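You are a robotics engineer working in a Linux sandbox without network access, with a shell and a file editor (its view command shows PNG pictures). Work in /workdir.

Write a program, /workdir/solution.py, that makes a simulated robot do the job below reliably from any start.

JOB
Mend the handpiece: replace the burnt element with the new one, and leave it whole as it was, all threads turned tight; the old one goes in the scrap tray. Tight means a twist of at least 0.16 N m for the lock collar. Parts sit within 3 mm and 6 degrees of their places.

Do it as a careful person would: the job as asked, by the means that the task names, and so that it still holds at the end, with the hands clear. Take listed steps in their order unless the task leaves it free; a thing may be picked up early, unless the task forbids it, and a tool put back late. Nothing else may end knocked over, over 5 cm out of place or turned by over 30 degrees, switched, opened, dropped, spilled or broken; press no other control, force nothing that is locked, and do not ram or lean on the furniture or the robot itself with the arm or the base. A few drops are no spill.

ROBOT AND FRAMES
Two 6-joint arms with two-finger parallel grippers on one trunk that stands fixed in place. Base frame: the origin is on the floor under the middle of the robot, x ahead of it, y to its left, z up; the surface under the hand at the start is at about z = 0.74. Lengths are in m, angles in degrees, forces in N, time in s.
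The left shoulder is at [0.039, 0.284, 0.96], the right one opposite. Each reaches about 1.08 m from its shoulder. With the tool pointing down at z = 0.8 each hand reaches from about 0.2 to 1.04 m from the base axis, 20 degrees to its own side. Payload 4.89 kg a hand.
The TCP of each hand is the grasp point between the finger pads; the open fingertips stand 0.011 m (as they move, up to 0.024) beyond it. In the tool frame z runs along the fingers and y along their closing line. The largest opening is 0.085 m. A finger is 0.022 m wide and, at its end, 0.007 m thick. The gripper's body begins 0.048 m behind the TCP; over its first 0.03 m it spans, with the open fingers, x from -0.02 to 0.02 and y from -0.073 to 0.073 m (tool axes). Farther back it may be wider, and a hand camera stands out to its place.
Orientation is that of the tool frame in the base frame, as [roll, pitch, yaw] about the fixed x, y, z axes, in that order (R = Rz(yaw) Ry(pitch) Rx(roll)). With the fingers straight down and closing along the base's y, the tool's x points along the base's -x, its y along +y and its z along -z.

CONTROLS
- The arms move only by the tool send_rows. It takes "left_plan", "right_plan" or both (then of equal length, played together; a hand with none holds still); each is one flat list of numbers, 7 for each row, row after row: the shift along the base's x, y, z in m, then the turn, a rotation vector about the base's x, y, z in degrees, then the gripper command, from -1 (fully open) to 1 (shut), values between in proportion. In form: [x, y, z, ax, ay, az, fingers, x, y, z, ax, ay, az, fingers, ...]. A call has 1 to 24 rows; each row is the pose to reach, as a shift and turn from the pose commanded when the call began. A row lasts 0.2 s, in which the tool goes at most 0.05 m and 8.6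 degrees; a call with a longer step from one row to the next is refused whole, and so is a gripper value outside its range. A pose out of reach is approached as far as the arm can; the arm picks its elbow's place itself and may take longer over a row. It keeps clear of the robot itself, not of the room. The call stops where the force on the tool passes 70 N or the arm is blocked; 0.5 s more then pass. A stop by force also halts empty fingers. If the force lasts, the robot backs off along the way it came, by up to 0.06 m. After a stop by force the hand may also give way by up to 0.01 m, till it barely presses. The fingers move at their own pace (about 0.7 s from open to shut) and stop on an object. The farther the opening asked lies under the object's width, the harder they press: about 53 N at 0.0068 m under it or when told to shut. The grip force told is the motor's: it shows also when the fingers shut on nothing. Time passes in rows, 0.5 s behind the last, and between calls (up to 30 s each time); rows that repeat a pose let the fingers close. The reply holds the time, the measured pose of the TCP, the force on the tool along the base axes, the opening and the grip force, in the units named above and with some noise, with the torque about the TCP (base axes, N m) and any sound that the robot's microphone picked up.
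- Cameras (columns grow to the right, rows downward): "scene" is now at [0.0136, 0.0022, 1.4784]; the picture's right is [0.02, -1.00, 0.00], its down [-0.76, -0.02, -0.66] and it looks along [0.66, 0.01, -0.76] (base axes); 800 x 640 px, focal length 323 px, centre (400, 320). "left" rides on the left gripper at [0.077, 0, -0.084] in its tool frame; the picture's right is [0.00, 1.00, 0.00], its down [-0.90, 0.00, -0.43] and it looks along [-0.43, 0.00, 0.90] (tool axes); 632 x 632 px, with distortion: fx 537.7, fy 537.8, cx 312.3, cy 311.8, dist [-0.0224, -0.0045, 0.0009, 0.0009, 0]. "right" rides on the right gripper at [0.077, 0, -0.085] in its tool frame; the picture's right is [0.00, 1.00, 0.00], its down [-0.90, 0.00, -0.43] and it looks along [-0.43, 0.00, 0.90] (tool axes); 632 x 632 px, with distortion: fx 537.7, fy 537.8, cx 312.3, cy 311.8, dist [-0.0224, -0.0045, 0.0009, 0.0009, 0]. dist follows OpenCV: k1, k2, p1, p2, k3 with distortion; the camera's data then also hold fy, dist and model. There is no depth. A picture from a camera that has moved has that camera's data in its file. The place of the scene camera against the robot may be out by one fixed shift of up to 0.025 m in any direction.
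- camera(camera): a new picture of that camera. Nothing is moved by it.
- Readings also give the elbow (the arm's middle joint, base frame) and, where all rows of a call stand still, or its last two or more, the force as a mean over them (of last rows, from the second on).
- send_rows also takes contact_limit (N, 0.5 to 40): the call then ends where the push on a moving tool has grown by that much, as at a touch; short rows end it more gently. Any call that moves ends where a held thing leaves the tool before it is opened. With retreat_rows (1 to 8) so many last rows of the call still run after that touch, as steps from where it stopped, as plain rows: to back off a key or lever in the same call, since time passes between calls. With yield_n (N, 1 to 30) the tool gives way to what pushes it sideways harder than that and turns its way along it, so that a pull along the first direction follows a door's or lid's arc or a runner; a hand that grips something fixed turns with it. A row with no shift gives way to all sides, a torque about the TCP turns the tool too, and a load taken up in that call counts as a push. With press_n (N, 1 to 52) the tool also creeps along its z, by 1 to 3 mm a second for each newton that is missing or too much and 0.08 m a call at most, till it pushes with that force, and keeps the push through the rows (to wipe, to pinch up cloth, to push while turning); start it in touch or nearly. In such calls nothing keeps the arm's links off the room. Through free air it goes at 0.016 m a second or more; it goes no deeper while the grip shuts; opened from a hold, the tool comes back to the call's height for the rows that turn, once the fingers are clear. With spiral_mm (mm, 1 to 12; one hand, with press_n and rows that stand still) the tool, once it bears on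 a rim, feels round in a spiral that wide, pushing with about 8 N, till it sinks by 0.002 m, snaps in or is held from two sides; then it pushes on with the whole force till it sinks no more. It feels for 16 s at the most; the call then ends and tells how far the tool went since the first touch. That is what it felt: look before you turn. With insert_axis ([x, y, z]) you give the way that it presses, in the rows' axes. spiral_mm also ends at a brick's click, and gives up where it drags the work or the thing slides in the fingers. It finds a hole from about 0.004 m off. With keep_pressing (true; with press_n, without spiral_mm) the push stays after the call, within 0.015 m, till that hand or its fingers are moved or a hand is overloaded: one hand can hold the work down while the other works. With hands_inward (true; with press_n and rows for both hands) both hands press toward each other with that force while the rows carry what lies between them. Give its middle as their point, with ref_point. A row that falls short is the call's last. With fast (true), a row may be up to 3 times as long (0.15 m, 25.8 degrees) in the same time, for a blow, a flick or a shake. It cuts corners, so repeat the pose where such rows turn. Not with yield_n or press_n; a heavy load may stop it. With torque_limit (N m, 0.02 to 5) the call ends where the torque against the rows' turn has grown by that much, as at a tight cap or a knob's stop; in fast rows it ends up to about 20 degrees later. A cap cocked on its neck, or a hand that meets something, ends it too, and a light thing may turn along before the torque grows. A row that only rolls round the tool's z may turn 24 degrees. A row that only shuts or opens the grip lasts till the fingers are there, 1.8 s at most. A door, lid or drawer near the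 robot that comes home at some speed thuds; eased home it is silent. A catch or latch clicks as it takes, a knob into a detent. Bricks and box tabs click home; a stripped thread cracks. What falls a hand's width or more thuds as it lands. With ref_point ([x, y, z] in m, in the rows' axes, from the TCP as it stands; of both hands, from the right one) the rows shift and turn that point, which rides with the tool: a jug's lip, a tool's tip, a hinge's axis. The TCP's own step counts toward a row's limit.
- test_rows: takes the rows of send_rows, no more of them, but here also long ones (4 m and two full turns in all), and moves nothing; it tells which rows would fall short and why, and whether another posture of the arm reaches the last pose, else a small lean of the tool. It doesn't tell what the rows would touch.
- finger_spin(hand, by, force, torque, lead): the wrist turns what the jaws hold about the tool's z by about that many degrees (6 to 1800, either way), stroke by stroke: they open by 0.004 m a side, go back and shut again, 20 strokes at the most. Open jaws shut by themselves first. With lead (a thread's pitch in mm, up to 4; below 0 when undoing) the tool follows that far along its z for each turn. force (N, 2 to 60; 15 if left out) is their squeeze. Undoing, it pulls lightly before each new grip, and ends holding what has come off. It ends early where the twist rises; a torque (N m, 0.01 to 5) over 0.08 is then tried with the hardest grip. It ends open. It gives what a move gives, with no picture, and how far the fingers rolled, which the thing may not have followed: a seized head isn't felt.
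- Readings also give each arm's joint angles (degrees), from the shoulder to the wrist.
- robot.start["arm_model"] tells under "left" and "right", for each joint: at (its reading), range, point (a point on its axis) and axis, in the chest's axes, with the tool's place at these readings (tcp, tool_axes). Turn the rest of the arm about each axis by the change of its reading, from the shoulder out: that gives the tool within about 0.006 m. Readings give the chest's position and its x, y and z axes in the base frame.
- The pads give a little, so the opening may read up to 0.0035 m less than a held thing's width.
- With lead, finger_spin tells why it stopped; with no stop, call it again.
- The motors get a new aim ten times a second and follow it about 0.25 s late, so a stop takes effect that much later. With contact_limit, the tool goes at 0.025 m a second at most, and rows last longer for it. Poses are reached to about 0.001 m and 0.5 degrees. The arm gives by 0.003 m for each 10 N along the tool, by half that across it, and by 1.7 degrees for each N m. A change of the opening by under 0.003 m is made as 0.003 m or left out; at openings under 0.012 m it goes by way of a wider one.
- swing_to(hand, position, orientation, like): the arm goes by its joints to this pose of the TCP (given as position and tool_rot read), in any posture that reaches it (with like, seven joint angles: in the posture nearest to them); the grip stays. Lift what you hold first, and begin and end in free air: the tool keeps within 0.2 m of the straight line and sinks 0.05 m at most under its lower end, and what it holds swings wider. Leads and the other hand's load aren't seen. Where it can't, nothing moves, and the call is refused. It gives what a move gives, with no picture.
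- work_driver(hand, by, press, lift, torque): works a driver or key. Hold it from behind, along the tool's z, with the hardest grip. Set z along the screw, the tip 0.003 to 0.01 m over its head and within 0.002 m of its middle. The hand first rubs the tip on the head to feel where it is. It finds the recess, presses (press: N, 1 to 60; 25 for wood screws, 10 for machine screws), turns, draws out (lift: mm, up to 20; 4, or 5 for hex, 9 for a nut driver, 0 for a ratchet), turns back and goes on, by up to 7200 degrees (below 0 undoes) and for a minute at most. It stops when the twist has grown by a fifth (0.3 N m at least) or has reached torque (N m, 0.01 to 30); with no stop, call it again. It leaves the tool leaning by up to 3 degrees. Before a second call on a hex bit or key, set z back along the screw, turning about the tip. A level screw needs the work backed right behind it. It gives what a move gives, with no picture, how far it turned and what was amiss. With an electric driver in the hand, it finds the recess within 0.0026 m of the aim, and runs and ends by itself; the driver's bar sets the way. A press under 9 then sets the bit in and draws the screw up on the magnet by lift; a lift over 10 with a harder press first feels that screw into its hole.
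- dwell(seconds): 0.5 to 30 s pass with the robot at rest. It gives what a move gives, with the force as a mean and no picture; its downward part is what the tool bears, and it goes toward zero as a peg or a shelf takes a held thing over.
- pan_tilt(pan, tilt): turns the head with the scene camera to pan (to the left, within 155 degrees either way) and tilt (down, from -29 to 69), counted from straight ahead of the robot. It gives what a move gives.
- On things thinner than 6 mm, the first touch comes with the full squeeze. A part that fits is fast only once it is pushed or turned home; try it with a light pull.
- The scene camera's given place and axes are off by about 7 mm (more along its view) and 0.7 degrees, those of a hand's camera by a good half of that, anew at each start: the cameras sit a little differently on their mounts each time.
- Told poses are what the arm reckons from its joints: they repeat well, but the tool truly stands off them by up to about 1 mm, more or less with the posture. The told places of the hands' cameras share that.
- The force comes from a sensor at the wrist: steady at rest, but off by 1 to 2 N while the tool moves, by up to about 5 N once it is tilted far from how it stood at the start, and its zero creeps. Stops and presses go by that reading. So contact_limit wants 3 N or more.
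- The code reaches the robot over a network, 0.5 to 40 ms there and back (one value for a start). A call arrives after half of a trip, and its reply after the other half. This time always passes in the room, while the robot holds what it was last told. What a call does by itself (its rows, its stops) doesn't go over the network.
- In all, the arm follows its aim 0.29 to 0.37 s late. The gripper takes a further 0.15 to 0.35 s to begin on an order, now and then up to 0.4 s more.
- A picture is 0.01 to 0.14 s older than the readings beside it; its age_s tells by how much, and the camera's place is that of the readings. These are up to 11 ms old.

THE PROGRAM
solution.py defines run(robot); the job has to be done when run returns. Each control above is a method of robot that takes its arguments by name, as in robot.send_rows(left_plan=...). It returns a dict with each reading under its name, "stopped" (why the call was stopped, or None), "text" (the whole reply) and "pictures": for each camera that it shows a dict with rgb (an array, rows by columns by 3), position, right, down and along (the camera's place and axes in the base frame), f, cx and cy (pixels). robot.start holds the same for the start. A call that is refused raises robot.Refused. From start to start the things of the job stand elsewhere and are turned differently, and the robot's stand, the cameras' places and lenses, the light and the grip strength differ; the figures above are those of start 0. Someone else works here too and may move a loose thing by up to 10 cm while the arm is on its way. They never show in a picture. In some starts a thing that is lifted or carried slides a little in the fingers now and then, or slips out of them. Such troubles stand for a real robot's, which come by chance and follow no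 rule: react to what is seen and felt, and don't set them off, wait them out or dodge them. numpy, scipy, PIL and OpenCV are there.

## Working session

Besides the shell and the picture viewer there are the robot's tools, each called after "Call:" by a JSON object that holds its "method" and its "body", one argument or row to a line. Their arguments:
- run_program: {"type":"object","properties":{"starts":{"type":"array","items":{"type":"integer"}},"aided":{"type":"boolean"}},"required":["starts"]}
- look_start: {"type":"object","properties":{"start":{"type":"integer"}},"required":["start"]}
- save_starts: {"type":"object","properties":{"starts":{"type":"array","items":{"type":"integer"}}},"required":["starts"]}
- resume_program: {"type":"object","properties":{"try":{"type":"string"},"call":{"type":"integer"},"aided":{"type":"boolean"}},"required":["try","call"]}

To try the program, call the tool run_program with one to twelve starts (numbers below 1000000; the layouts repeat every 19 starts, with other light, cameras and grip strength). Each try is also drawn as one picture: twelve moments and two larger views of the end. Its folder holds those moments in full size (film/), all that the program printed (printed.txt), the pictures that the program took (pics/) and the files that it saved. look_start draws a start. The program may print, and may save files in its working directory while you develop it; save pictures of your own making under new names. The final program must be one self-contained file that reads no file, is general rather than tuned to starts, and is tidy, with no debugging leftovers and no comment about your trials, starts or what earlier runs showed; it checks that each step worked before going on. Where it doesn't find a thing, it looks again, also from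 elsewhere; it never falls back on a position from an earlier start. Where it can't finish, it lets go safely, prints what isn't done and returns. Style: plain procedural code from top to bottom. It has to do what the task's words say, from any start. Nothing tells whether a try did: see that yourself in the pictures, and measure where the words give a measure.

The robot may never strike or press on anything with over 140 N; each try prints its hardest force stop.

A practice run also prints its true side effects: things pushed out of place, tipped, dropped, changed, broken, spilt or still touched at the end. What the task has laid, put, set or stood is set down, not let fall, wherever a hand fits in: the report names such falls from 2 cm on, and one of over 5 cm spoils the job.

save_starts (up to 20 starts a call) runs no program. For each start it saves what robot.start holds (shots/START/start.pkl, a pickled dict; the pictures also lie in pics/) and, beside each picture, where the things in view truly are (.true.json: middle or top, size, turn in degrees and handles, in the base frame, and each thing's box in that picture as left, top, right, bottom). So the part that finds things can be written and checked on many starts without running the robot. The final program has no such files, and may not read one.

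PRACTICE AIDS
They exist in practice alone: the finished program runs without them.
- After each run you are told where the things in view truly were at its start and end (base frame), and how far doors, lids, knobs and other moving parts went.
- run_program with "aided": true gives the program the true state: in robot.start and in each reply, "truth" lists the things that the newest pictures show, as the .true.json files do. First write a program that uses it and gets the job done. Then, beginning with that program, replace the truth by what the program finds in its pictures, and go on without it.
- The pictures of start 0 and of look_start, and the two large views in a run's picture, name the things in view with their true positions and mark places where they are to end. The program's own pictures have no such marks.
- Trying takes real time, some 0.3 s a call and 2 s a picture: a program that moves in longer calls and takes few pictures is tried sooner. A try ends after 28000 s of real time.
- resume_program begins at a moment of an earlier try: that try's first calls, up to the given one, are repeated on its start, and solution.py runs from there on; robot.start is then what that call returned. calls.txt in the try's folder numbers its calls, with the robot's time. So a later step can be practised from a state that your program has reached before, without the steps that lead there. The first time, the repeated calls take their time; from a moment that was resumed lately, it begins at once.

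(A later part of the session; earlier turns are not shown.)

```bash
cd /workdir && cat src/a_head.py src/b_vision.py
```

```text
"""Mends the hot air handpiece: takes it apart, swaps the burnt element for the new one and rebuilds it.

The right hand does all the work. Its camera finds the parts by fitting their outlines to the pictures' edges;
heights and seats are checked by touch.
"""

from types import SimpleNamespace

import cv2
import numpy as np
from scipy.optimize import least_squares
from scipy.spatial import ConvexHull
from scipy.spatial.transform import Rotation

MM = 0.001
UP = np.array([0.0, 0.0, 1.0])
LEVEL = np.eye(3)
TABLE_HEIGHT = 0.74
TRAY_FLOOR = 0.004
TRAY_RIM = 0.028
ARM_BASE = np.array([0.06, -0.42, 0.96])
WIDEST = 0.085  # the largest opening of the fingers
PALM = 0.048  # from the TCP back to the gripper's body
CAMERA_CORNER = np.array([0.1, 0, -0.072])  # the outermost corner of the hand's camera, in the tool frame
STEEPEST = 62  # the largest tilt of the hand, in degrees
YAWS = range(-135, 210, 15)  # the turns of the hand that are tried, in degrees
STROKE = 300  # how far the collar is turned in one grip, in degrees
STROKE_RISE = 0.0025 * STROKE / 360
TIGHT = 0.25  # the twist put on the collar, in N m
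CELL = 0.0025  # the grain of the map of the bench
PATIENCE = 12  # how many troubles are put right before giving up

# Round parts in mm above their foot. Cones: (low, high, lower radius, upper radius). Rims: (height, radius).
ELEMENT = {"cones": [(0, 14, 8, 8), (14, 70, 6.6, 6.6)], "rims": [(0, 8), (14, 8), (70, 6.6)]}
SHAPES = {
    "handle": {"cones": [(62, 88, 17.2, 17.2), (88, 99, 17, 19.2), (99, 114, 19.2, 19.2), (114, 124, 15.4, 15.4)],
               "rims": [(62, 17.2), (88, 17.2), (114, 19.2), (124, 15.4), (124, 8.4)]},
    "burnt element": ELEMENT,
    "new element": ELEMENT,
    "sleeve": {"cones": [(0, 50, 9.55, 9.55)], "rims": [(0, 9.55), (0, 8.35), (50, 9.55), (50, 8.35)]},
    "ring": {"cones": [(0, 12, 9.55, 9.55)], "rims": [(0, 9.55), (0, 7.15), (12, 9.55), (12, 7.15)]},
    "barrel": {"cones": [(0, 2, 14.5, 14.5), (2, 76, 11.4, 11.4)],
               "rims": [(0, 14.5), (0, 10.2), (2, 14.5), (2, 11.4), (76, 11.4), (76, 10.2)]},
    "collar": {"cones": [(0, 19, 20.7, 20.7)], "rims": [(0, 20.7), (0, 16), (19, 20.7), (19, 13.7)]},
    "nozzle": {"cones": [(0, 14, 13.1, 13.1), (14, 24, 13.1, 4.15), (24, 40, 4.15, 4.15)],
               "rims": [(0, 13.1), (0, 11.8), (14, 13.1), (24, 4.15), (40, 4.15), (40, 3.3)]},
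}

# In m. seat: the foot's height over the table when fitted; hold: the TCP's height over the foot when gripped;
# squeeze: how far under its width the jaws are closed; proud: how far over its seat it may stop when put on;
# lies: its axis' angle from upright when it lies on its side, in degrees.
HEATER = dict(seat=0.114, length=0.070, width=0.0132, hold=0.047, squeeze=0.010, proud=0.004, lies=91)
PARTS = {
    "burnt element": HEATER,
    "new element": HEATER,
    "sleeve": dict(seat=0.124, length=0.050, width=0.0192, hold=0.033, squeeze=0.004, proud=0.002, lies=90),
    "ring": dict(seat=0.174, length=0.012, width=0.0192, hold=0.0255, squeeze=0.004, proud=0.005, lies=90),
    "barrel": dict(seat=0.124, length=0.076, width=0.0228, hold=0.048, squeeze=0.006, proud=0.006, lies=92),
    "collar": dict(seat=0.116, length=0.019, width=0.0412, hold=0.031, squeeze=0.012, proud=0.012, lies=90),
    "nozzle": dict(seat=0.188, length=0.040, width=0.0268, hold=0.025, squeeze=0.010, proud=0.010, lies=109),
}
ORDER = ["new element", "sleeve", "ring", "barrel", "collar", "nozzle"]
EITHER_WAY_UP = ("sleeve", "ring")


class Trouble(Exception):
    """A step did not work."""


# ---------------------------------------------------------------- geometry

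def unit(v):
    return np.asarray(v, float) / np.linalg.norm(v)


def angle_between(a, b):
    return float(np.degrees(np.arccos(np.clip(unit(a) @ unit(b), -1, 1))))


def turn_about(axis, degrees):
    return Rotation.from_rotvec(unit(axis) * np.radians(degrees)).as_matrix()


def frame_along(axis):
    """Three unit axes as columns, the third being the given one."""
    first = unit(np.cross([0, 1, 0] if abs(axis[2]) > 0.7 else UP, axis))
    return np.column_stack([first, np.cross(axis, first), axis])


def tip_length(opening):
    """How far the fingertips stand beyond the TCP."""
    return float(np.interp(opening, [0, 0.025, 0.042, 0.06, 0.085], [0.024, 0.0237, 0.0222, 0.019, 0.011]))


def tool_frame(yaw, tilt=0.0):
    """Fingers down and camera toward the robot, then tilted forward about the closing line and turned by yaw."""
    return turn_about(UP, yaw) @ turn_about([0, 1, 0], -tilt) @ np.diag([-1.0, 1.0, -1.0])


def yaw_of(tool):
    """The yaw of a tool frame, within the range that the wrist covers."""
    return (np.degrees(np.arctan2(-tool[0, 1], tool[1, 1])) + 150) % 360 - 150


def turn_between(first, second):
    return Rotation.from_matrix(second @ first.T).as_rotvec()


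def level_grid(centre, half_x, half_y, step):
    x, y = np.meshgrid(np.arange(-half_x, half_x, step), np.arange(-half_y, half_y, step), indexing="ij")
    return centre + np.stack([x, y, 0 * x], -1)


def level_distance(points, point):
    return np.linalg.norm((points - point)[..., :2], axis=-1)


def at_height(point, height):
    return np.append(point[:2], height)


def peak_of(grid, values):
    return grid.reshape(-1, 3)[values.argmax()]


def radius_of(name):
    return max(radius for _, radius in SHAPES[name]["rims"]) * MM


def extent_of(name, foot, axis):
    """The heights of a part's lowest and highest points."""
    slant = np.hypot(axis[0], axis[1])
    heights = [foot[2] + (z * axis[2] + side * r * slant) * MM for z, r in SHAPES[name]["rims"] for side in (1, -1)]
    return min(heights), max(heights)


def rest_poses(name):
    """The ways in which a part can rest on a level surface, each as its axis and the height of its foot."""
    hull = ConvexHull([(side * r, z) for z, r in SHAPES[name]["rims"] for side in (1, -1)])
    return [(turn_about(UP, heading) @ [outward, 0, -along], -offset * MM)
            for outward, along, offset in hull.equations if outward > -0.01
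            for heading in (range(0, 360, 6) if outward > 0.01 else [0])]


def leaning_poses(name):
    """Ways in which a part may lean on something, each as its axis and the height of its foot."""
    step, steepest = (8, 42) if PARTS[name]["length"] > 0.045 else (15, 15)
    axes = [turn_about(UP, heading) @ turn_about([0, 1, 0], angle) @ UP
            for angle in range(steepest, 181 - steepest, step)
            for heading in np.arange(0, 360, step / np.sin(np.radians(angle)))]
    return [(axis, -extent_of(name, np.zeros(3), axis)[0]) for axis in axes]


def stacked(names):
    """The shape of the handle with these parts in their places."""
    cones, rims = list(SHAPES["handle"]["cones"]), list(SHAPES["handle"]["rims"])
    for name in names:
        seat = PARTS[name]["seat"] / MM
        cones += [(z0 + seat, z1 + seat, r0, r1) for z0, z1, r0, r1 in SHAPES[name]["cones"]]
        rims += [(z + seat, r) for z, r in SHAPES[name]["rims"]]
    return {"cones": cones, "rims": rims}


# ---------------------------------------------------------------- pictures

def make_view(picture, tcp=None, tool=None, opening=None):
    """A picture with its camera, and with the hand's pose if it rides on the hand."""
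    rgb = np.asarray(picture["rgb"], np.float32)
    return {"rgb": cv2.GaussianBlur(rgb, (0, 0), 0.8),
            "eye": np.array(picture["position"], float),
            "axes": np.column_stack([picture["right"], picture["down"], picture["along"]]),
            "focal": np.array([picture["f"], picture.get("fy", picture["f"])]),
            "centre": np.array([picture["cx"], picture["cy"]]),
            "dist": picture.get("dist", np.zeros(5)),
            "tcp": tcp, "tool": tool, "opening": opening}


def halved(view):
    """The view at half its size, for coarse searches."""
    small = {key: value for key, value in view.items() if key != "edges"}
    small.update(rgb=view["rgb"][::2, ::2].copy(), focal=view["focal"] / 2, centre=view["centre"] / 2)
    return small


def camera_pose(view, mount):
    """The camera's place and axes, corrected by the error of its mount (shift, rotation vector)."""
    return view["eye"] + view["axes"] @ mount[:3], view["axes"] @ Rotation.from_rotvec(mount[3:]).as_matrix()


def project(view, mount, points):
    eye, axes = camera_pose(view, mount)
    local = (points - eye) @ axes
    depth = np.maximum(local[..., 2], 1e-3)
    x, y = np.clip(local[..., 0] / depth, -1.8, 1.8), np.clip(local[..., 1] / depth, -1.8, 1.8)
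    k1, k2, p1, p2, k3 = view["dist"]
    rr = np.minimum(x * x + y * y, 1.5)
    radial = 1 + rr * (k1 + rr * (k2 + rr * k3))
    bent = np.stack([x * radial + 2 * p1 * x * y + p2 * (rr + 2 * x * x),
                     y * radial + 2 * p2 * x * y + p1 * (rr + 2 * y * y)], -1)
    return bent * view["focal"] + view["centre"]


def in_sight(view, mount, points):
    """Which points lie inside the picture and not behind the fingers."""
    pixels = project(view, mount, points)
    rows, columns = view["rgb"].shape[:2]
    seen = (pixels > 3).all(-1) & (pixels < [columns - 4, rows - 4]).all(-1)
    if view["tcp"] is None:
        return seen
    start = (points - view["tcp"]) @ view["tool"]
    ray = (camera_pose(view, mount)[0] - view["tcp"]) @ view["tool"] - start + 1e-9
    inner, tip = view["opening"] / 2 - 0.0004, tip_length(view["opening"]) + 0.001
    for side in (1, -1):
        for half_width, outer, end in ((0.012, 0.016, tip), (0.021, 0.05, tip - 0.036)):
            a = (np.array([-half_width, side * inner, -0.08]) - start) / ray
            b = (np.array([half_width, side * (inner + outer), end]) - start) / ray
            seen &= np.maximum(np.minimum(a, b).max(-1), 0) > np.maximum(a, b).min(-1)
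    return seen


def sample(image, pixels):
    """The image's values at these pixels (any array of column, row pairs)."""
    grid = pixels.reshape(pixels.shape[0], -1, 2).astype(np.float32)
    values = cv2.remap(image, grid, None, cv2.INTER_LINEAR, borderMode=cv2.BORDER_REPLICATE)
    return values.reshape(pixels.shape[:-1] + image.shape[2:])


# ---------------------------------------------------------------- fitting round parts to pictures

def hidden_by(cones, points, eye):
    """Which points the solid hides from the eye (all in the solid's own frame)."""
    ray = eye - points
    ray[:, 2] += 1e-9
    hidden = np.zeros(len(points), bool)
    for z0, z1, r0, r1 in cones:
        slope = (r1 - r0) / (z1 - z0)
        a, b = (z0 + 0.05 - points[:, 2]) / ray[:, 2], (z1 - 0.05 - points[:, 2]) / ray[:, 2]
        enter, leave = np.maximum(np.minimum(a, b), 0), np.minimum(np.maximum(a, b), 1)
        radius, growth = r0 - 0.05 + slope * (points[:, 2] - z0), slope * ray[:, 2]
        qa = (ray[:, :2] ** 2).sum(1) - growth ** 2
        qb = (ray[:, :2] * points[:, :2]).sum(1) - radius * growth
        qc = (points[:, :2] ** 2).sum(1) - radius ** 2
        for t in (enter, leave, np.clip(-qb / (qa + 1e-9), enter, leave)):
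            hidden |= (enter < leave) & (qa * t * t + 2 * qb * t + qc < 0)
    return hidden


def outline(shape, eye, spacing=1.2):
    """Points and directions of the edges of a round shape as seen from the eye, in the shape's frame."""
    eye = eye / MM
    distance, bearing = np.hypot(eye[0], eye[1]) + 1e-9, np.arctan2(eye[1], eye[0])
    points, directions = [], []
    for z, r in shape["rims"]:
        a = bearing + np.linspace(0, 2 * np.pi, int(2 * np.pi * r / spacing), endpoint=False)
        points.append(np.column_stack([r * np.cos(a), r * np.sin(a), z + 0 * a]))
        directions.append(np.column_stack([-np.sin(a), np.cos(a), 0 * a]))
    for z0, z1, r0, r1 in shape["cones"]:
        grazing = (r0 + (r1 - r0) / (z1 - z0) * (eye[2] - z0)) / distance
        count = int((z1 - z0) / spacing)
        if abs(grazing) < 1 and count:
            for a in bearing + np.arccos(grazing) * np.array([1, -1]):
                low = np.array([r0 * np.cos(a), r0 * np.sin(a), z0])
                high = np.array([r1 * np.cos(a), r1 * np.sin(a), z1])
                points.append(low + np.outer((np.arange(count) + 0.5) / count, high - low))
                directions.append(np.tile(unit(high - low), (count, 1)))
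    points, directions = np.vstack(points), np.vstack(directions)
    seen = ~hidden_by(shape["cones"] + shape.get("covers", []), points, eye)
    return points[seen] * MM, directions[seen]


def outline_in(view, mount, shape, foot, frame, spacing=1.2):
    """The edge points that a view shows: in the shape's frame, as pixels, and their normals in the picture."""
    local, directions = outline(shape, (camera_pose(view, mount)[0] - foot) @ frame, spacing)
    points = foot + local @ frame.T
    seen = in_sight(view, mount, points)
    pixels = project(view, mount, points[seen])
    along = project(view, mount, points[seen] + 1e-4 * directions[seen] @ frame.T) - pixels
    along /= np.linalg.norm(along, axis=1, keepdims=True) + 1e-12
    return local[seen], pixels, along[:, ::-1] * [1, -1]


def nearest_edges(view, pixels, normals, reach):
    """For each pixel the offset along its normal of the best edge within reach, and that edge's contrast."""
    steps = np.arange(-reach - 1, reach + 1.01, 0.5)
    line = pixels[:, None] + steps[:, None] * normals[:, None]
    along = (normals[:, ::-1] * [1, -1])[:, None]
    colour = sum(sample(view["rgb"], line + k * along) for k in (-1.5, 0, 1.5)) / 3
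    contrast = np.linalg.norm(colour[:, 2:] - colour[:, :-2], axis=2)
    contrast /= np.sqrt((colour.mean((1, 2))[:, None] + 20) / 150)
    left, middle, right = contrast[:, :-2], contrast[:, 1:-1], contrast[:, 2:]
    merit = np.sqrt(middle) * (middle >= left) * (middle >= right) * np.exp(-(steps[2:-2] / reach) ** 2)
    row, best = np.arange(len(pixels)), merit.argmax(1)
    left, middle, right = left[row, best], middle[row, best], right[row, best]
    between = np.clip(0.25 * (right - left) / (2 * middle - left - right + 1e-6), -0.25, 0.25)
    return steps[2:-2][best] + between, middle * (merit[row, best] > 0)


def fit(views, shape, posed, spread, reaches=(6, 4, 2.5, 2)):
    """Adjusts some numbers until the shape's edges lie on those of the pictures.

    posed(numbers) gives the shape's foot and frame and the camera's mount; spread tells how far each number
    is likely to be from zero. Returns the numbers and the share of the outline that met an edge.
    """
    spread = np.array(spread, float)
    numbers, share = np.zeros(len(spread)), 0.0
    for reach in reaches:
        foot, frame, mount = posed(numbers)
        matches = []
        for view in views:
            local, pixels, normals = outline_in(view, mount, shape, foot, frame)
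            if len(local):
                offset, contrast = nearest_edges(view, pixels, normals, reach)
                matches.append((view, local, normals, (pixels * normals).sum(1) + offset, contrast))
        if not matches:
            return numbers, 0.0

        def misses(trial):
            foot, frame, mount = posed(trial)
            return np.concatenate([(project(view, mount, foot + local @ frame.T) * normals).sum(1) - edge
                                   for view, local, normals, edge, _ in matches])

        trust = np.clip((np.concatenate([match[4] for match in matches]) - 2.5) / 6, 0, 1)
        for _ in range(4):
            miss = misses(numbers)
            slopes = np.column_stack([(misses(numbers + step) - miss) / 1e-3 for step in np.diag(spread) * 1e-3])
            weighted = slopes.T * (trust / (1 + (miss / (0.25 * reach)) ** 2) ** 2)
            numbers -= spread * np.linalg.solve(weighted @ slopes + np.eye(len(spread)),
                                                weighted @ miss + numbers / spread)
        share = float(np.mean(np.minimum(2 * trust, 1) * (np.abs(misses(numbers)) < 1.0)))
    return numbers, share


def edge_maps(view):
    """For eight directions, how clearly an edge runs across that direction near each pixel (0 to 1)."""
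    if "edges" not in view:
        rgb = cv2.GaussianBlur(view["rgb"], (0, 0), 0.7)
        scale = 0.25 / np.sqrt((rgb.mean(2) + 20) / 150)
        gx, gy = cv2.Sobel(rgb, cv2.CV_32F, 1, 0), cv2.Sobel(rgb, cv2.CV_32F, 0, 1)
        xx, xy, yy = (gx * gx).sum(2), (gx * gy).sum(2), (gy * gy).sum(2)
        contrast, direction = np.sqrt(xx + yy) * scale, np.arctan2(2 * xy, xx - yy) / 2
        crest = contrast / (cv2.dilate(contrast, np.ones((5, 5))) + 1e-6)
        strength = np.clip((contrast - 2) / 6, 0, 1) * crest ** 2
        maps = [strength * np.cos(direction - k * np.pi / 8) ** 8 for k in range(8)]
        view["edges"] = np.stack([cv2.GaussianBlur(cv2.dilate(m, np.ones((3, 3))), (0, 0), 1) for m in maps])
    return view["edges"]


def scan(views, mount, shape, foot, frame, reach, step=0.001):
    """Slides the shape level around a place. Returns the best match with the pictures' edges and its foot."""
    tiles = int(np.ceil(reach / 0.016))
    half = reach / tiles
    line = np.arange(-half, half + step / 2, step)
    shifts = np.array([[x, y, 0] for x in line for y in line])
    best = (0.0, foot)
    for i in range(tiles):
        for j in range(tiles):
            centre = foot + [(2 * i + 1) * half - reach, (2 * j + 1) * half - reach, 0]
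            total, count = np.zeros(len(shifts)), 10
            for view in views:
                local, pixels, normals = outline_in(view, mount, shape, centre, frame, 2.0)
                if not len(local):
                    continue
                maps = edge_maps(view)
                middle = centre + frame @ local.mean(0)
                moved = project(view, mount, middle + shifts) - project(view, mount, middle)
                columns = np.clip(np.rint(pixels[:, 0] + moved[:, :1]).astype(int), 0, maps.shape[2] - 1)
                rows = np.clip(np.rint(pixels[:, 1] + moved[:, 1:]).astype(int), 0, maps.shape[1] - 1)
                ways = np.rint(np.arctan2(normals[:, 1], normals[:, 0]) * 8 / np.pi).astype(int) % 8
                total += (maps[ways, rows, columns] - 0.5 * maps[(ways + 4) % 8, rows, columns]).sum(1)
                count += len(local)
            if total.max() / count > best[0]:
                best = (total.max() / count, centre + shifts[total.argmax()])
    return best


def solve_mount(views, shape, foot):
    """The error of the hand camera's mount and the shape's place, from views all round it.

    Returns the mount, the shape's foot and the share of its outline that met an edge.
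    """
    plain = np.zeros(6)
    marks = np.array([[0.015, 0, 0.13], [-0.015, 0, 0.13], [0, 0.01, 0.21], [0, -0.01, 0.21]])
    seen = []
    for view in views:
        place = max((scan([view], plain, shape, foot + lift * UP, LEVEL, 0.016) for lift in (-0.005, 0, 0.005)),
                    key=lambda found: found[0])[1]
        shift, _ = fit([view], shape, lambda x: (place + x, LEVEL, plain), [0.003] * 3)
        seen.append(project(view, plain, place + shift + marks))
    spread = np.array([0.01, 0.01, 0.002] + [0.004] * 3 + [0.008] * 3)

    def misses(x):
        errors = [project(view, x[3:], foot + x[:3] + marks) - pixels for view, pixels in zip(views, seen)]
        return np.concatenate([np.ravel(errors), x / spread])

    rough = least_squares(misses, np.zeros(9), x_scale=spread, loss="soft_l1").x
    fine, share = fit(views, shape, lambda x: (foot + (rough + x)[:3], LEVEL, (rough + x)[3:]), spread,
                      (4, 3, 2, 2, 1.5))
    return (rough + fine)[3:], foot + (rough + fine)[:3], share


def settle(views, mount, name, foot, axis, doubt):
    """Fits a loose part from a near pose whose height is known to within doubt. Returns share, foot and axis."""
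    frame, half = frame_along(axis), PARTS[name]["length"] / 2
    spread = [0.003, 0.003, doubt] + [1e-6 if abs(axis[2]) > 0.995 else 0.1] * 2

    def posed(x):
        turned = frame @ Rotation.from_rotvec([x[3], x[4], 0]).as_matrix()
        return foot + x[:3] + half * (axis - turned[:, 2]), turned, mount

    numbers, share = fit(views, SHAPES[name], posed, spread, (5, 3, 2, 2))
    found, turned, _ = posed(numbers)
    return share, found, turned[:, 2]


def best_pose(views, mount, name, spot, poses):
    """Tries a part in these poses near a spot, on the table and a little higher. Returns share, foot and axis."""
    coarse, guesses = [halved(view) for view in views], []
    for supports in ((0, TRAY_FLOOR), (0.01, 0.014, 0.018)):
        for axis, height in poses:
            foot = at_height(spot - axis * PARTS[name]["length"] / 2, spot[2] + np.mean(supports) + height)
            score, foot = scan(coarse, mount, SHAPES[name], foot, frame_along(axis), 0.03, 0.0015)
            guesses.append((score, axis, [at_height(foot, spot[2] + support + height) for support in supports]))
    found = []
    for _, axis, feet in sorted(guesses, key=lambda guess: -guess[0])[:8]:
        _, foot = max((scan(views, mount, SHAPES[name], foot, frame_along(axis), 0.005, 0.0007) for foot in feet),
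                      key=lambda match: match[0])
        found.append(settle(views, mount, name, foot, axis, 0.003))
    return max(found, key=lambda pose: pose[0])
```

```bash
cd /workdir && cat src/c_motion.py src/d_find.py
```

```text
# ---------------------------------------------------------------- moving the hand

def take_in(job, reply):
    """Keeps a reply's readings, and counts by their sounds the push fits that are not home."""
    heard = reply.get("heard") or ""
    job.open_fits += heard.count("pop") - heard.count("snap")
    if "right_position" in reply:
        job.reading = reply
    return reply


def hand_pose(job):
    return (np.array(job.reading["right_position"]),
            Rotation.from_euler("xyz", job.reading["right_tool_rot"], degrees=True).as_matrix())


def hand_height(job):
    return job.reading["right_position"][2]


def upward_force(job):
    return job.reading["right_force"][2]


def stack_top(job):
    return job.base[2] + max(height for height, _ in stacked(job.fitted)["rims"]) * MM


def check_grip(job):
    """Makes sure that the fingers still press on something as wide as the part that they should hold."""
    if job.reading["right_finger_force"] < 4 or abs(job.reading["right_opening"] - job.width) > 0.003:
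        job.lost, job.held = job.held, None
        raise Trouble(f"the {job.lost} is not in the fingers")


def rows_for(job, path):
    """The rows that take the right hand through these poses."""
    rows, last = [], np.zeros(3)
    for position, tool in path:
        turn = np.degrees(turn_between(job.tool, tool))
        last = turn - 360 * unit(turn) if np.linalg.norm(turn - last) > 181 else turn
        rows += [*(position - job.aim), *last, 1 - 2 * job.gap / WIDEST]
    return [float(value) for value in rows]


def send(job, path, **limits):
    """Runs the right hand through these poses, keeping track of the commanded one. Tells whether a limit ended it."""
    stopped = take_in(job, job.robot.send_rows(right_plan=rows_for(job, path), **limits))["stopped"]
    job.aim, job.tool = hand_pose(job) if stopped else path[-1]
    if job.held:
        check_grip(job)
    if stopped and not limits:
        raise Trouble(f"the arm was {stopped}")
    return bool(stopped)


def poses_between(start, end, count):
    """Poses on the straight way; the turn about the vertical never passes the wrist's limit."""
    swing = yaw_of(end[1]) - yaw_of(start[1])
    lean = turn_between(start[1], turn_about(UP, -swing) @ end[1])
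    return [(start[0] + share * (end[0] - start[0]),
             turn_about(UP, share * swing) @ Rotation.from_rotvec(share * lean).as_matrix() @ start[1])
            for share in np.arange(1, count + 1) / count]


def move(job, position, tool=None, step=0.03, tolerance=0.0018):
    """Moves straight through free air and checks that the hand got there."""
    tool = job.tool if tool is None else tool
    for _ in range(3):
        sliver = poses_between((job.aim, job.tool), (position, tool), 20)[0][1]
        degrees = 20 * np.degrees(np.linalg.norm(turn_between(job.tool, sliver)))
        count = int(max(np.linalg.norm(position - job.aim) / step, degrees / 8)) + 1
        path = poses_between((job.aim, job.tool), (position, tool), count)
        for first in range(0, count, 20):
            stretch = path[first:first + 20]
            send(job, stretch + stretch[-1:])
        reached, turned = hand_pose(job)
        error = turn_between(tool, turned)
        if np.linalg.norm(reached - position) < tolerance and np.linalg.norm(error) < 8 * tolerance:
            job.aim = position + 0.3 * (reached - position)
            job.tool = Rotation.from_rotvec(0.3 * error).as_matrix() @ tool
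            return
        job.aim, job.tool = reached, turned
    raise Trouble("the hand can't get to its place")


def nudge(job, rise):
    """Shifts the aim up or down, whether or not the hand is free to follow."""
    send(job, [(job.aim + rise * UP, job.tool)] * 3)


def roll(job, degrees, rise=0.0, step=20, **limits):
    """Turns the hand about its own axis, anticlockwise as seen from above."""
    count = int(abs(degrees) / step) + 1
    return send(job, [(job.aim + share * rise * UP, job.tool @ turn_about(UP, -share * degrees))
                      for share in np.minimum(np.arange(1, count + 2) / count, 1)], **limits)


def lower(job, height, limit=3.5, step=0.0015):
    """Goes straight down to this height, or until something is touched. Tells whether something was."""
    while job.aim[2] > height + 1e-6:
        depth = min(job.aim[2] - height, 22 * step)
        path = poses_between((job.aim, job.tool), (job.aim - depth * UP, job.tool), int(depth / step) + 1)
        if send(job, path + path[-1:], contact_limit=limit):
            return True
    return False


def set_gap(job, gap):
    job.gap = gap
    send(job, [(job.aim, job.tool)] * 6)


def route(job, position, tool):
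    """The corners of a way up, across and down on which the hand and its load pass over the handpiece."""
    hang = max(tip_length(0), job.foot_in_hand[2] if job.held else 0)
    if max(job.tool[2, 2], tool[2, 2]) > -0.9:
        hang = 0.08
    height = stack_top(job) + 0.035 + hang
    corners = [(at_height(job.aim, height), job.tool)] if job.aim[2] < height - 0.003 else []
    corners.append((at_height(position, max(height, position[2])), tool))
    return corners + [(position, tool)] * bool(position[2] < height)


def travel(job, position, tool):
    step = 0.02 if job.held else 0.03
    for corner in route(job, position, tool)[:-1]:
        move(job, *corner, step, 0.015)
    move(job, position, tool, step)


def within_reach(job, position, tool):
    path = [(job.aim, job.tool)]
    for corner in route(job, position, tool):
        path += poses_between(path[-1], corner, 6)
    return "every row is in reach" in take_in(job, job.robot.test_rows(right_plan=rows_for(job, path[1:])))["text"]


def snapshot(job):
    picture = take_in(job, job.robot.camera(camera="right"))["pictures"]["right"]
    return make_view(picture, *hand_pose(job), job.reading["right_opening"])


def look_from(job, position, tool):
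    """Takes a picture with the open hand in this pose, or as near to it as the arm reaches."""
    job.gap = WIDEST
    for _ in range(10):
        if within_reach(job, position, tool):
            travel(job, position, tool)
            return snapshot(job)
        position = position + 0.025 * unit((ARM_BASE - position) * [1, 1, 0])
    raise Trouble("the hand can't get to where it should look")


def clear_left_arm(job):
    shift = np.array([0.38, 0.55, 1.2]) - job.reading["left_position"]
    count = int(np.linalg.norm(shift) / 0.04) + 1
    rows = [float(value) for k in range(1, count + 1) for value in (*(shift * k / count), 0, 0, 0, -1)]
    take_in(job, job.robot.send_rows(left_plan=rows))


# ---------------------------------------------------------------- finding the handpiece

def holder_candidates(job):
    """Places where the head camera sees something of the holder's size and dark green, best first."""
    view = make_view(take_in(job, job.robot.camera(camera="scene"))["pictures"]["scene"])
    grid = level_grid(np.array([0.6, 0, TABLE_HEIGHT + 0.015]), 0.3, 0.5, 0.004)
    colour = sample(view["rgb"], project(view, np.zeros(6), grid)) + 5
    red, green, blue = (colour / np.median(colour, (0, 1))).transpose(2, 0, 1)
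    dark_green = (abs(green / red - 1.45) < 0.22) & (abs(blue / red - 1.7) < 0.35) & (red < 0.6)
    cover = cv2.blur(dark_green.astype(np.float32), (31, 31), borderType=cv2.BORDER_CONSTANT)
    places = []
    while cover.max() > 0.35 and len(places) < 2:
        places.append(at_height(peak_of(grid, cover), TABLE_HEIGHT))
        cover[level_distance(grid, places[-1]) < 0.13] = 0
    return places


def feel_top(job):
    """Touches the top of the handpiece with the shut fingers. Tells how much higher it is than it should be."""
    expected = stack_top(job) + tip_length(0)
    travel(job, at_height(job.base, expected + 0.025), tool_frame(0))
    set_gap(job, 0)
    if not lower(job, expected + 0.007):
        lower(job, expected - 0.008, 3, 0.0008)
    return hand_height(job) - expected


def measure_handpiece(job, guess):
    """Looks at the handpiece from all round, to find both its axis and how the camera sits on the hand."""
    shape = stacked(job.fitted)
    views = [look_from(job, guess + 0.36 * UP, tool_frame(0))]
    score, foot = scan(views, job.mount, shape, guess, LEVEL, 0.048)
    note("scan", score, foot)
    if score < 0.2:
        return False
    for yaw, tilt, ahead in ((-90, 0, 0), (0, 0, 0), (0, 20, -0.03), (90, 0, 0), (180, 0, 0)):
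        views.append(look_from(job, foot + [ahead, 0, 0.28], tool_frame(yaw, tilt)))
    mount, foot, share = solve_mount(views, shape, foot)
    note("mount", mount * 1e3, foot * 1e3, share)
    if share < 0.45:
        return False
    job.mount, job.base = mount, foot
    error = feel_top(job)
    note("felt", error * 1e3)
    if abs(error) > 0.005:
        return False
    job.base = foot + error * UP
    job.mount[:3] += error * UP @ views[0]["axes"]
    note("calibrated", job.mount.tolist(), job.base.tolist())
    return True


def find_handpiece(job):
    clear_left_arm(job)
    for pan, tilt in ((0, 49), (20, 55), (-20, 55)):
        take_in(job, job.robot.pan_tilt(pan=pan, tilt=tilt))
        if any(measure_handpiece(job, guess) for guess in holder_candidates(job)):
            return
        travel(job, np.array([0.42, -0.4, 1.2]), tool_frame(0))
    raise Trouble("the handpiece is not to be seen")


def follow_handpiece(job):
    """Looks at the handpiece from two sides and follows it if it has been shifted. Returns the two views."""
    for _ in range(3):
        over = at_height(job.base, stack_top(job) + 0.05)
        views = [look_from(job, over, tool_frame(yaw)) for yaw in (90, 0)]
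        handle = dict(stacked(job.fitted[4:5] if job.checked > 4 else []), covers=stacked(job.fitted)["cones"])
        _, foot = scan(views, job.mount, stacked(job.fitted), job.base, LEVEL, 0.012, 0.0005)
        shift, share = fit(views, handle, lambda x: (foot + [*x, 0], LEVEL, job.mount), [0.003] * 2, (4, 3, 2))
        note("follow", len(job.fitted), (foot + [*shift, 0] - job.base) * 1e3, share)
        if share > 0.35:
            if level_distance(foot + [*shift, 0], job.base) > 0.0007:
                job.base = foot + [*shift, 0]
            return views
        views = [look_from(job, job.base + [-0.05, aside, 0.38], tool_frame(0)) for aside in (-0.05, 0.05)]
        _, job.base = scan(views, job.mount, stacked(job.fitted), job.base, LEVEL, 0.13, 0.0015)
    raise Trouble("the handpiece is no longer to be seen")


def top_part_offset(job, views):
    """How far the last part on the handpiece is from its seat; None if the views don't show it."""
    name = job.fitted[-1]
    seat = job.base + PARTS[name]["seat"] * UP
    best, offset = 0.3, None
    for lift in np.arange(0, 0.013, 0.002):
        height = (PARTS[name]["seat"] + lift) / MM
        covers = [(z0 - height, z1 - height, r0, r1) for z0, z1, r0, r1 in stacked(job.fitted[:-1])["cones"]]
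        shift, share = fit(views, dict(SHAPES[name], covers=covers),
                           lambda x: (seat + lift * UP + x, LEVEL, job.mount), [0.001] * 3, (4, 3, 2))
        if share > best:
            best, offset = share, shift + lift * UP
    note("offset", name, best, None if offset is None else offset * 1e3)
    return offset


# ---------------------------------------------------------------- the bench and the loose parts

def survey(job):
    """Pictures of the bench round the holder, always from the same poses."""
    return [look_from(job, job.middle + [ahead, aside, height], tool_frame(0, tilt))
            for ahead, height, tilt, sides in ((-0.1, 0.33, -20, (0.2, 0, -0.2)), (0.04, 0.31, 0, (-0.17, 0, 0.17)))
            for aside in sides]


def bench_colours(job, views, height):
    """For each view the colours, relative to the table's, of the map's cells at this height; nan where unseen."""
    grid, layers = job.grid + height * UP, []
    for view in views:
        colour = sample(view["rgb"], project(view, job.mount, grid)) + 5
        colour[~in_sight(view, job.mount, grid)] = np.nan
        ratios = colour / (np.array(layers) if layers else 1)
        layers.append(colour / np.nanmedian(ratios.reshape(-1, 3), 0))
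    return np.array(layers)


def from_above(job, views, layers):
    """Joins the views' layers to one map, each cell as the nearest camera sees it."""
    away = np.array([level_distance(job.grid, view["eye"]) for view in views]) + np.isnan(layers)
    return np.take_along_axis(layers, away.argmin(0)[None], 0)[0]


def morph(image, operation, size):
    """Grows, shrinks, opens or closes a map with a disc of this size (m)."""
    cells = int(size / CELL) | 1
    disc = cv2.getStructuringElement(cv2.MORPH_ELLIPSE, (cells, cells))
    return cv2.morphologyEx(image.astype(np.float32), operation, disc)


def largest_patch(mask):
    _, labels = cv2.connectedComponents(mask.astype(np.uint8), connectivity=4)
    return labels == 1 + np.bincount(labels.ravel(), minlength=2)[1:].argmax()


def box_round(patch):
    """The smallest rectangle that covers a patch of a map."""
    corners = cv2.boxPoints(cv2.minAreaRect(cv2.findNonZero(patch.astype(np.uint8))))
    return cv2.fillConvexPoly(np.zeros(patch.shape, np.uint8), np.rint(corners).astype(np.int32), 1)


def cells_of(job, points):
    """The indices of the map's cells under these points."""
    cells = np.rint((points - job.grid[0, 0])[:, :2] / CELL).astype(int)
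    return tuple(np.clip(cells, 0, np.array(job.grid.shape[:2]) - 1).T)


def peaks(job, strength, least, count):
    """The places of a map's highest peaks."""
    strength, places = cv2.GaussianBlur(strength.astype(np.float32), (0, 0), 2), []
    while strength.max() > least and len(places) < count:
        places.append(peak_of(job.grid, strength))
        note("peak", places[-1] * 1e3, strength.max())
        strength[level_distance(job.grid, places[-1]) < 0.035] = 0
    return places


def map_bench(job, views):
    """Notes where the table is bare, and about how high the things on it are."""
    layers = bench_colours(job, views, 0)
    logs = np.log(np.nan_to_num(layers, nan=1))
    steps = np.array([morph(layer, cv2.MORPH_GRADIENT, 0.008).max(2) for layer in logs]) + 0 * layers[..., 0]
    red, green, blue, step = (from_above(job, views, layer) for layer in (*layers.transpose(3, 0, 1, 2), steps))
    plain = (abs(green / red - 1) < 0.07) & (abs(blue / red - 1) < 0.2) & (red > 0.45) & (step < 0.25)
    job.bare = largest_patch(morph(plain, cv2.MORPH_OPEN, 0.02))
    paper = morph((blue > 1.3 * red) & (green < 1.25 * red) & (red > 0.55), cv2.MORPH_CLOSE, 0.012)
    paper = morph(morph(paper, cv2.MORPH_OPEN, 0.025), cv2.MORPH_DILATE, 0.1) * ~job.bare
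    leaflet = box_round(largest_patch(paper)) if paper.any() else 0 * paper
    job.relief = np.maximum(0.014 * morph(~job.bare, cv2.MORPH_ERODE, 0.008),
                            0.27 * morph(leaflet, cv2.MORPH_DILATE, 0.02))


def find_tray(job, views):
    """The red scrap tray: the middle of its floor, and how far inside its rim each cell of the map lies."""
    red, green, _ = bench_colours(job, views, TRAY_RIM).transpose(3, 0, 1, 2)
    patch = largest_patch(np.fmin.reduce(red / green) > 1.25)
    if not 0.007 < patch.sum() * CELL ** 2 < 0.02:
        raise Trouble("the scrap tray is not to be seen")
    box = box_round(patch)
    job.tray = job.grid[box > 0].mean(0) + TRAY_FLOOR * UP
    job.inside_tray = cv2.distanceTransform(box, cv2.DIST_L2, 5) * CELL
    note("tray", job.tray * 1e3, patch.sum() * CELL ** 2)


def close_views(job, spot):
    """Three pictures from around a place on the bench, each from as low as there is room for the hand."""
    _, heights = obstacles(job, None)
    views = []
    for yaw in (120, -110, 0):
        position, tool = at_height(spot, job.base[2] + 0.115), tool_frame(yaw)
        points = hand_points(position, tool, WIDEST)
        lacking = (job.base[2] + heights[cells_of(job, points)] + 0.02 - points[:, 2]).max()
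        views.append(look_from(job, position + max(lacking, 0) * UP, tool))
    return views


def spot_part(job, views, name, foot, axis):
    """Looks for a part at or near this pose, and notes its true pose if it is there."""
    _, foot = scan(views, job.mount, SHAPES[name], foot, frame_along(axis), 0.012, 0.0007)
    share, foot, axis = settle(views, job.mount, name, foot, axis, 0.0002 if axis[2] > 0.995 else 0.002)
    note("spot", name, share, foot * 1e3, axis)
    if share > 0.38:
        job.loose[name] = (foot, axis)
    return share > 0.38


def middle_of(job, name):
    foot, axis = job.loose[name]
    return foot + axis * PARTS[name]["length"] / 2


def find_spare(job, views):
    """Finds the new element by its small white top."""
    blue = bench_colours(job, views, TRAY_FLOOR + PARTS["new element"]["length"])[..., 2]
    white = np.where(np.isfinite(blue).sum(0) > 1, np.nan_to_num(blue, nan=9).min(0), 1)
    near_leaflet = morph(job.relief > 0.1, cv2.MORPH_DILATE, 0.12)
    for spot in peaks(job, morph(np.maximum(white, 1), cv2.MORPH_TOPHAT, 0.03) * (1 - near_leaflet), 0.05, 4):
        if spot_part(job, close_views(job, spot), "new element", spot + TRAY_FLOOR * UP, UP):
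            return
    raise Trouble("the new element is not to be seen")


def look_over_bench(job):
    job.middle = job.base + [0.02, 0.03, 0] * np.array(job.troubles % 2)
    job.grid = level_grid(job.base + [-0.04, 0, 0], 0.34, 0.46, CELL)
    views = survey(job)
    map_bench(job, views)
    find_tray(job, views)
    find_spare(job, views)
    job.reference = (views, list(job.loose.items()))


def changes(job, views, known):
    """A map of how much the bench has changed since the last survey; nan where known parts stand or stood."""
    old_views, old_parts = job.reference
    solids = [(SHAPES[name], *pose) for name, pose in old_parts + known] + [(stacked(ORDER), job.base, UP)]
    total, count = 0, 0
    for view, old, new in zip(views, bench_colours(job, old_views, 0.012), bench_colours(job, views, 0.012)):
        seen = morph(np.isfinite(old + new).all(2), cv2.MORPH_ERODE, 0.012) > 0
        for shape, foot, axis in solids:
            frame = frame_along(axis)
            cones = [(z0 - 5, z1 + 5, r0 + 5, r1 + 5) for z0, z1, r0, r1 in shape["cones"]]
            seen[seen] = ~hidden_by(cones, (job.grid[seen] + 0.012 * UP - foot) @ frame / MM,
                                    (camera_pose(view, job.mount)[0] - foot) @ frame / MM)
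        old, new = np.log(np.nan_to_num(old, nan=1)), np.log(np.nan_to_num(new, nan=1))
        beyond = np.maximum(new - morph(old, cv2.MORPH_DILATE, 0.008), morph(old, cv2.MORPH_ERODE, 0.008) - new)
        total, count = total + seen * np.clip((beyond.max(2) - 0.06) / 0.25, 0, 1), count + seen
    return np.where(count > 0, total / np.maximum(count, 1.5), np.nan)


def search(job, names, changed):
    """Looks for these parts where the bench has changed and where they were last. Returns the poses found."""
    strength, spots, found = np.nan_to_num(changed), [], {}
    possible = morph(np.nan_to_num(changed, nan=1), cv2.MORPH_DILATE, 0.02)
    for peak in peaks(job, strength, 0.15, 3 + len(names)):
        weight = strength ** 2 * (level_distance(job.grid, peak) < 0.05)
        spots.append(np.average(job.grid.reshape(-1, 3), 0, weight.ravel()))
    spots[1:1] = [at_height(middle_of(job, name), job.base[2]) for name in names if name in job.loose]
    taken, views = {name: middle_of(job, name) for name in job.loose if name not in names}, {}
    for name in names:
        best, others = 0.42, list(taken.values())
        for poses, index in [(rest_poses, index) for index in range(len(spots))] + [(leaning_poses, 0)] * bool(spots):
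            if index not in views:
                views[index] = close_views(job, spots[index])
            share, foot, axis = best_pose(views[index], job.mount, name, spots[index], poses(name))
            line = foot + np.outer(np.linspace(0, PARTS[name]["length"], 7), axis)
            note("found", name, share, foot * 1e3, axis, index, possible[cells_of(job, line)].mean())
            if (share > best and possible[cells_of(job, line)].mean() > 0.35
                    and all(level_distance(other, line[3]) > 0.012 for other in others)):
                best, found[name], taken[name] = share, (foot, axis), line[3]
            if best > 0.55:
                break
    return found


def take_stock(job):
    """Surveys the bench again and finds the parts that aren't where they were. Returns those that it can't find."""
    views = survey(job)
    find_tray(job, views)
    missing = [name for name in PARTS if name not in job.fitted
               and (name == job.lost or name not in job.loose or not spot_part(job, views, name, *job.loose[name]))]
    known = [(name, pose) for name, pose in job.loose.items() if name not in missing]
    found = search(job, missing, changes(job, views, known))
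    job.loose.update(found)
    if len(found) == len(missing):
        job.reference = (views, list(job.loose.items()))
    return [name for name in missing if name not in found]
```

```bash
cd /workdir && cat src/e_handle.py
```

```text
# ---------------------------------------------------------------- choosing grasps and places

def obstacles(job, handled):
    """A map of the heights of all things on the bench but the handled part."""
    heights = job.relief.astype(np.float32)
    heights[job.inside_tray > 0] = TRAY_RIM
    heights[job.inside_tray > 0.008] = TRAY_FLOOR
    top = max(height for height, _ in stacked([name for name in job.fitted if name != handled])["rims"]) * MM
    discs = [(job.base, 0.04, 0.052), (job.base, 0.022, top)]
    for name, (foot, axis) in job.loose.items():
        if name != handled:
            discs += [(foot + along * axis, radius_of(name) + 0.002, extent_of(name, foot, axis)[1] - job.base[2])
                      for along in np.linspace(0, PARTS[name]["length"], 6)]
    for centre, radius, height in discs:
        heights = np.maximum(heights, height * (level_distance(job.grid, centre) < radius))
    return heights, morph(heights, cv2.MORPH_DILATE, 0.03)


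def open_round(width):
    """The opening at which the fingers pass a thing of this width."""
    return min(WIDEST, width + 0.012)


def hand_points(position, tool, gap):
    """Points that fill the fingers, the gripper, its camera and the wrist."""
    def block(*spans):
        lines = [np.linspace(low, high, int((high - low) / 0.012) + 2) for low, high in spans]
        return np.stack(np.meshgrid(*lines), -1).reshape(-1, 3)

    tip, inner = tip_length(gap), gap / 2
    half = np.vstack([block((-0.011, 0.011), (inner, inner + 0.008), (tip - 0.02, tip)),
                      block((-0.012, 0.012), (inner, inner + 0.02), (tip - 0.04, tip - 0.02)),
                      block((-0.02, 0.02), (0, min(inner + 0.045, 0.075)), (-0.08, tip - 0.04)),
                      block((-0.04, 0.04), (0, 0.045), (-0.29, -0.08)),
                      block((0.04, CAMERA_CORNER[0]), (0, 0.03), (-0.125, CAMERA_CORNER[2]))])
    wrist = position - 0.242 * tool[:, 2]
    bearing = np.arctan2(*(wrist - ARM_BASE)[1::-1]) - np.arcsin(min(1, 0.133 / level_distance(wrist, ARM_BASE)))
    across = np.array([-np.sin(bearing), np.cos(bearing), 0])
    joint = wrist + 0.1 * unit(np.cross(across, tool[:, 2]))
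    underside = block((-0.06, 0.06), (-0.18, 0.06), (-0.06, -0.06)) @ turn_about(UP, np.degrees(bearing)).T
    return np.vstack([position + np.vstack([half, half * [1, -1, 1]]) @ tool.T, joint + underside])


def crowding(job, maps, points):
    """How badly these points run into things, with a little for coming near them."""
    overlap, near = (np.maximum(0, heights[cells_of(job, points)] + job.base[2] - points[:, 2]) / MM
                     for heights in maps)
    return 3 * np.sqrt(overlap.sum()) + min(3, np.sqrt(near.sum()) / 6)


def upright_tilt(axis_in_hand):
    """The tilt of the hand at which a part that is held by its sides stands upright."""
    return np.degrees(np.arctan2(-axis_in_hand[0], -axis_in_hand[2]))


def placing_tilt(name, axis_in_hand):
    """The hand's tilt for putting a held part down, and whether it then lies. Only the burnt element is meant to."""
    if abs(axis_in_hand[1]) > 0.5:
        return 0.0, True
    tilt = upright_tilt(axis_in_hand)
    if abs(tilt) > (90 - STEEPEST if name == "burnt element" else STEEPEST):
        return tilt - np.copysign(PARTS[name]["lies"], tilt), True
    rights_itself = PARTS[name]["length"] < 2 * PARTS[name]["width"]
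    return min(tilt, 42) if rights_itself else tilt, False


def placing_height(name, foot_in_hand, axis_in_hand, width, tool):
    """The TCP's height over a surface when the held part or the fingertips touch it."""
    fingertips = tip_length(width) * tool[2, 2] - 0.011 * abs(tool[2, 0])
    return -min(extent_of(name, tool @ foot_in_hand, tool @ axis_in_hand)[0], fingertips)


def side_grasps(name, foot, axis):
    """The ways to grip a part by its sides, each as (cost, position, tool)."""
    part, floor = PARTS[name], extent_of(name, foot, axis)[0] + 0.0015
    low, high, _, _ = min(SHAPES[name]["cones"], key=lambda cone: abs((cone[2] + cone[3]) * MM - part["width"]))
    for yaw in YAWS:
        closing = tool_frame(yaw)[:, 1]
        if abs(closing @ axis) > 0.14:
            continue
        square = Rotation.from_rotvec(np.cross(closing, unit(closing - (closing @ axis) * axis))).as_matrix()
        for tilt in range(-60, 61, 15):
            tool = square @ tool_frame(yaw, tilt)
            cost = abs(yaw) / 400 + abs(tilt) / 120
            final_tilt, laid = placing_tilt(name, axis @ tool)
            if axis[2] > 0.995 and tilt == 0 and name != "burnt element":
                for aside in (0, 0.005, -0.005):
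                    yield cost + 600 * abs(aside), foot + part["hold"] * UP + aside * tool[:, 0], tool
            elif abs(final_tilt) <= STEEPEST:
                cost += (4 if laid == (name == "burnt element") else 10) + abs(final_tilt + 30) / 40
                for share in (0.2, 0.5, 0.8):
                    point = foot + axis * (low + share * (high - low)) * MM
                    depth = min(0.01, (point[2] - floor - 0.011 * abs(tool[2, 0])) / -tool[2, 2])
                    position = point + (depth - tip_length(part["width"])) * tool[:, 2]
                    final = tool_frame(0, final_tilt)
                    height = placing_height(name, (foot - position) @ tool, axis @ tool, part["width"], final)
                    if depth > 0.0025 and height + (final @ CAMERA_CORNER)[2] > 0.004:
                        yield cost + 2 * abs(share - 0.6) + 250 * (0.01 - depth), position, tool


def end_grasps(name, foot, axis):
    """The ways to grip a lying part by its ends, for when it has rolled against something."""
    length = PARTS[name]["length"]
    position = at_height(foot + axis * length / 2, extent_of(name, foot, axis)[0] + 0.002 + tip_length(length))
    for quarter in (-90, 90, 270):
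        yaw = np.degrees(np.arctan2(axis[1], axis[0])) + quarter
        if abs(axis[2]) < 0.5 and YAWS[0] <= yaw <= YAWS[-1]:
            for aside in (0, 0.007, -0.007):
                yield 15 + 200 * abs(aside), position + aside * tool_frame(yaw)[:, 0], tool_frame(yaw)


def grasp_choices(job, maps, name, foot, axis):
    """All ways to grip a part. Their cost grows where the hand has little room or was held up before."""
    part, choices = PARTS[name], []
    for pose in [(foot, axis)] + [(foot + part["length"] * axis, -axis)] * (name in EITHER_WAY_UP):
        for grasps, width in ((side_grasps, part["width"]), (end_grasps, part["length"])):
            for cost, position, tool in grasps(name, *pose):
                cost += crowding(job, maps, hand_points(position, tool, open_round(width)))
                for place, turned in job.blocked:
                    apart = level_distance(position + 0.02 * tool[:, 2], place + 0.02 * turned[:, 2])
                    cost += 8 * (apart < 0.006 and abs(tool[:, 1] @ turned[:, 1]) > 0.9)
                    cost += 5 * (apart < 0.04 and np.linalg.norm(turn_between(tool, turned)) < 0.3)
                choices.append(SimpleNamespace(cost=cost, hand=[(position, tool)], part=pose, width=width))
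    return choices


def first_within_reach(job, choices):
    """The cheapest of the choices whose hand poses the arm can all get to."""
    too_far = []
    for choice in sorted(choices, key=lambda choice: choice.cost):
        if any(np.abs(tool - other).max() < 0.1 for _, tool in choice.hand for other in too_far):
            continue
        failed = [tool for position, tool in choice.hand if not within_reach(job, position, tool)]
        if not failed:
            note("choice", choice.cost, [(round(yaw_of(t)), round(np.degrees(np.arcsin(-t[2, 0])))) for _, t in choice.hand], len(too_far))
            return choice
        too_far += failed
    raise Trouble("the hand can't get to the place")


def free_spot(job, name):
    """A place on the bare table in front of the holder, with room for the hand."""
    room = cv2.distanceTransform(job.bare.astype(np.uint8), cv2.DIST_L2, 5) * CELL - 0.05
    room = np.minimum(room, level_distance(job.grid, job.tray) - 0.12)
    for other in job.loose:
        if other != name:
            room = np.minimum(room, level_distance(job.grid, middle_of(job, other)) - 0.09)
    away = np.linalg.norm((job.grid - job.base - [-0.17, 0, 0]) * [4, 1, 0], axis=2)
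    return peak_of(job.grid, 20 * np.minimum(room, 0) - away)


# ---------------------------------------------------------------- handling loose parts

def grip(job, name, foot, axis=UP, width=None):
    """Closes the fingers on a part and notes how it sits in them."""
    job.width = width or PARTS[name]["width"]
    set_gap(job, job.width - PARTS[name]["squeeze"])
    note("grip", name, job.reading["right_opening"] * 1e3, job.reading["right_finger_force"], job.reading["right_force"])
    position, tool = hand_pose(job)
    job.held, job.foot_in_hand, job.axis_in_hand = name, (foot - position) @ tool, axis @ tool
    job.foot_in_hand[1] = -job.axis_in_hand[1] * PARTS[name]["length"] / 2
    check_grip(job)


def let_go(job):
    job.held = None
    set_gap(job, open_round(job.reading["right_opening"]))


def reach_for(job, position, tool, width, top):
    """Brings the open fingers down round a part of this width whose top is at this height."""
    job.gap = open_round(width)
    travel(job, at_height(position, max(top + 0.036, position[2] + 0.03)), tool)
    touched = lower(job, position[2] + 0.006, 4, 0.0025) or lower(job, position[2], 4, 0.001)
    if touched and hand_height(job) > position[2] + 0.0025:
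        job.blocked.append((position, tool))
        raise Trouble("something is in the way of the hand")


def take_hold(job, name, foot, axis):
    """Grips a part in the way that best suits its pose and its surroundings."""
    choice = first_within_reach(job, grasp_choices(job, obstacles(job, name), name, foot, axis))
    reach_for(job, *choice.hand[0], choice.width, extent_of(name, foot, axis)[1])
    grip(job, name, *choice.part, choice.width)


def check_hold(job):
    """Looks at the held part and allows for its having slid along the fingers. Tells whether it sits straight."""
    view, (position, tool) = snapshot(job), hand_pose(job)
    foot, frame = position + tool @ job.foot_in_hand, frame_along(tool @ job.axis_in_hand)
    best, slide = 0.0, 0.0
    for start in np.arange(-0.014, 0.025, 0.002):
        shift, share = fit([view], SHAPES[job.held], lambda x: (foot + tool @ (x + start * UP), frame, job.mount),
                           [0.00002, 0.0005, 0.001], (4, 3, 2))
        share -= min(0.1, 20 * abs(start + shift[2]))
        if share > best:
            best, slide = share, start + shift[2]
    note("hold", job.held, best, slide * 1e3)
    if best > 0.33 and abs(slide) > 0.002:
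        job.foot_in_hand = job.foot_in_hand + slide * UP
    return best > 0.33


def set_down(job, spot):
    """Stands or lays the held part with its middle over this spot; laid so that it can best be taken up again."""
    name, length = job.held, PARTS[job.held]["length"]
    maps, (tilt, laid), choices = obstacles(job, name), placing_tilt(name, job.axis_in_hand), []
    for yaw in YAWS:
        tool = tool_frame(yaw, tilt)
        foot, axis = tool @ job.foot_in_hand, tool @ job.axis_in_hand
        height = placing_height(name, job.foot_in_hand, job.axis_in_hand, job.width, tool)
        position = at_height(spot - foot - axis * length / 2, spot[2] + height)
        swept = np.vstack([hand_points(position, tool, open_round(job.width)),
                           position + foot + np.outer(np.linspace(0, length, 15), axis)])
        cost = crowding(job, maps, swept) + abs(yaw - yaw_of(job.tool)) / 400
        if laid and name != "burnt element":
            choices += [SimpleNamespace(cost=cost + then.cost, hand=[(position, tool)] + then.hand)
                        for then in grasp_choices(job, maps, name, position + foot, axis)]
        else:
            choices.append(SimpleNamespace(cost=cost, hand=[(position, tool)]))
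    position, tool = first_within_reach(job, choices).hand[0]
    travel(job, position + 0.04 * UP, tool)
    if not lower(job, position[2] - 0.02, 3, 0.0012) or laid and hand_height(job) > position[2] + 0.014:
        raise Trouble(f"the {name} can't be set down there")
    note("set", name, (hand_height(job) - position[2]) * 1e3)
    foot, axis = hand_pose(job)[0] + tool @ job.foot_in_hand, tool @ job.axis_in_hand if laid else UP
    job.loose[name] = (foot + (spot[2] - extent_of(name, foot, axis)[0]) * UP, axis)
    let_go(job)
    move(job, job.aim + 0.05 * UP, step=0.015)


def park(job):
    set_down(job, free_spot(job, job.held))


def pick_up(job, name):
    """Looks at a loose part, grips it and lifts it."""
    if name not in job.loose or not spot_part(job, close_views(job, middle_of(job, name)), name, *job.loose[name]):
        job.lost = name
        raise Trouble(f"the {name} is not where it was")
    take_hold(job, name, *job.loose[name])
    move(job, job.aim + 0.03 * UP, step=0.008)


def fetch(job, name):
    """Ends with the part held straight from above; one that can't be taken so is first stood on the table."""
    for _ in range(5):
        pick_up(job, name)
        if angle_between(job.axis_in_hand, -UP) < 3:
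            return
        park(job)
    raise Trouble(f"the {name} can't be stood upright")
```

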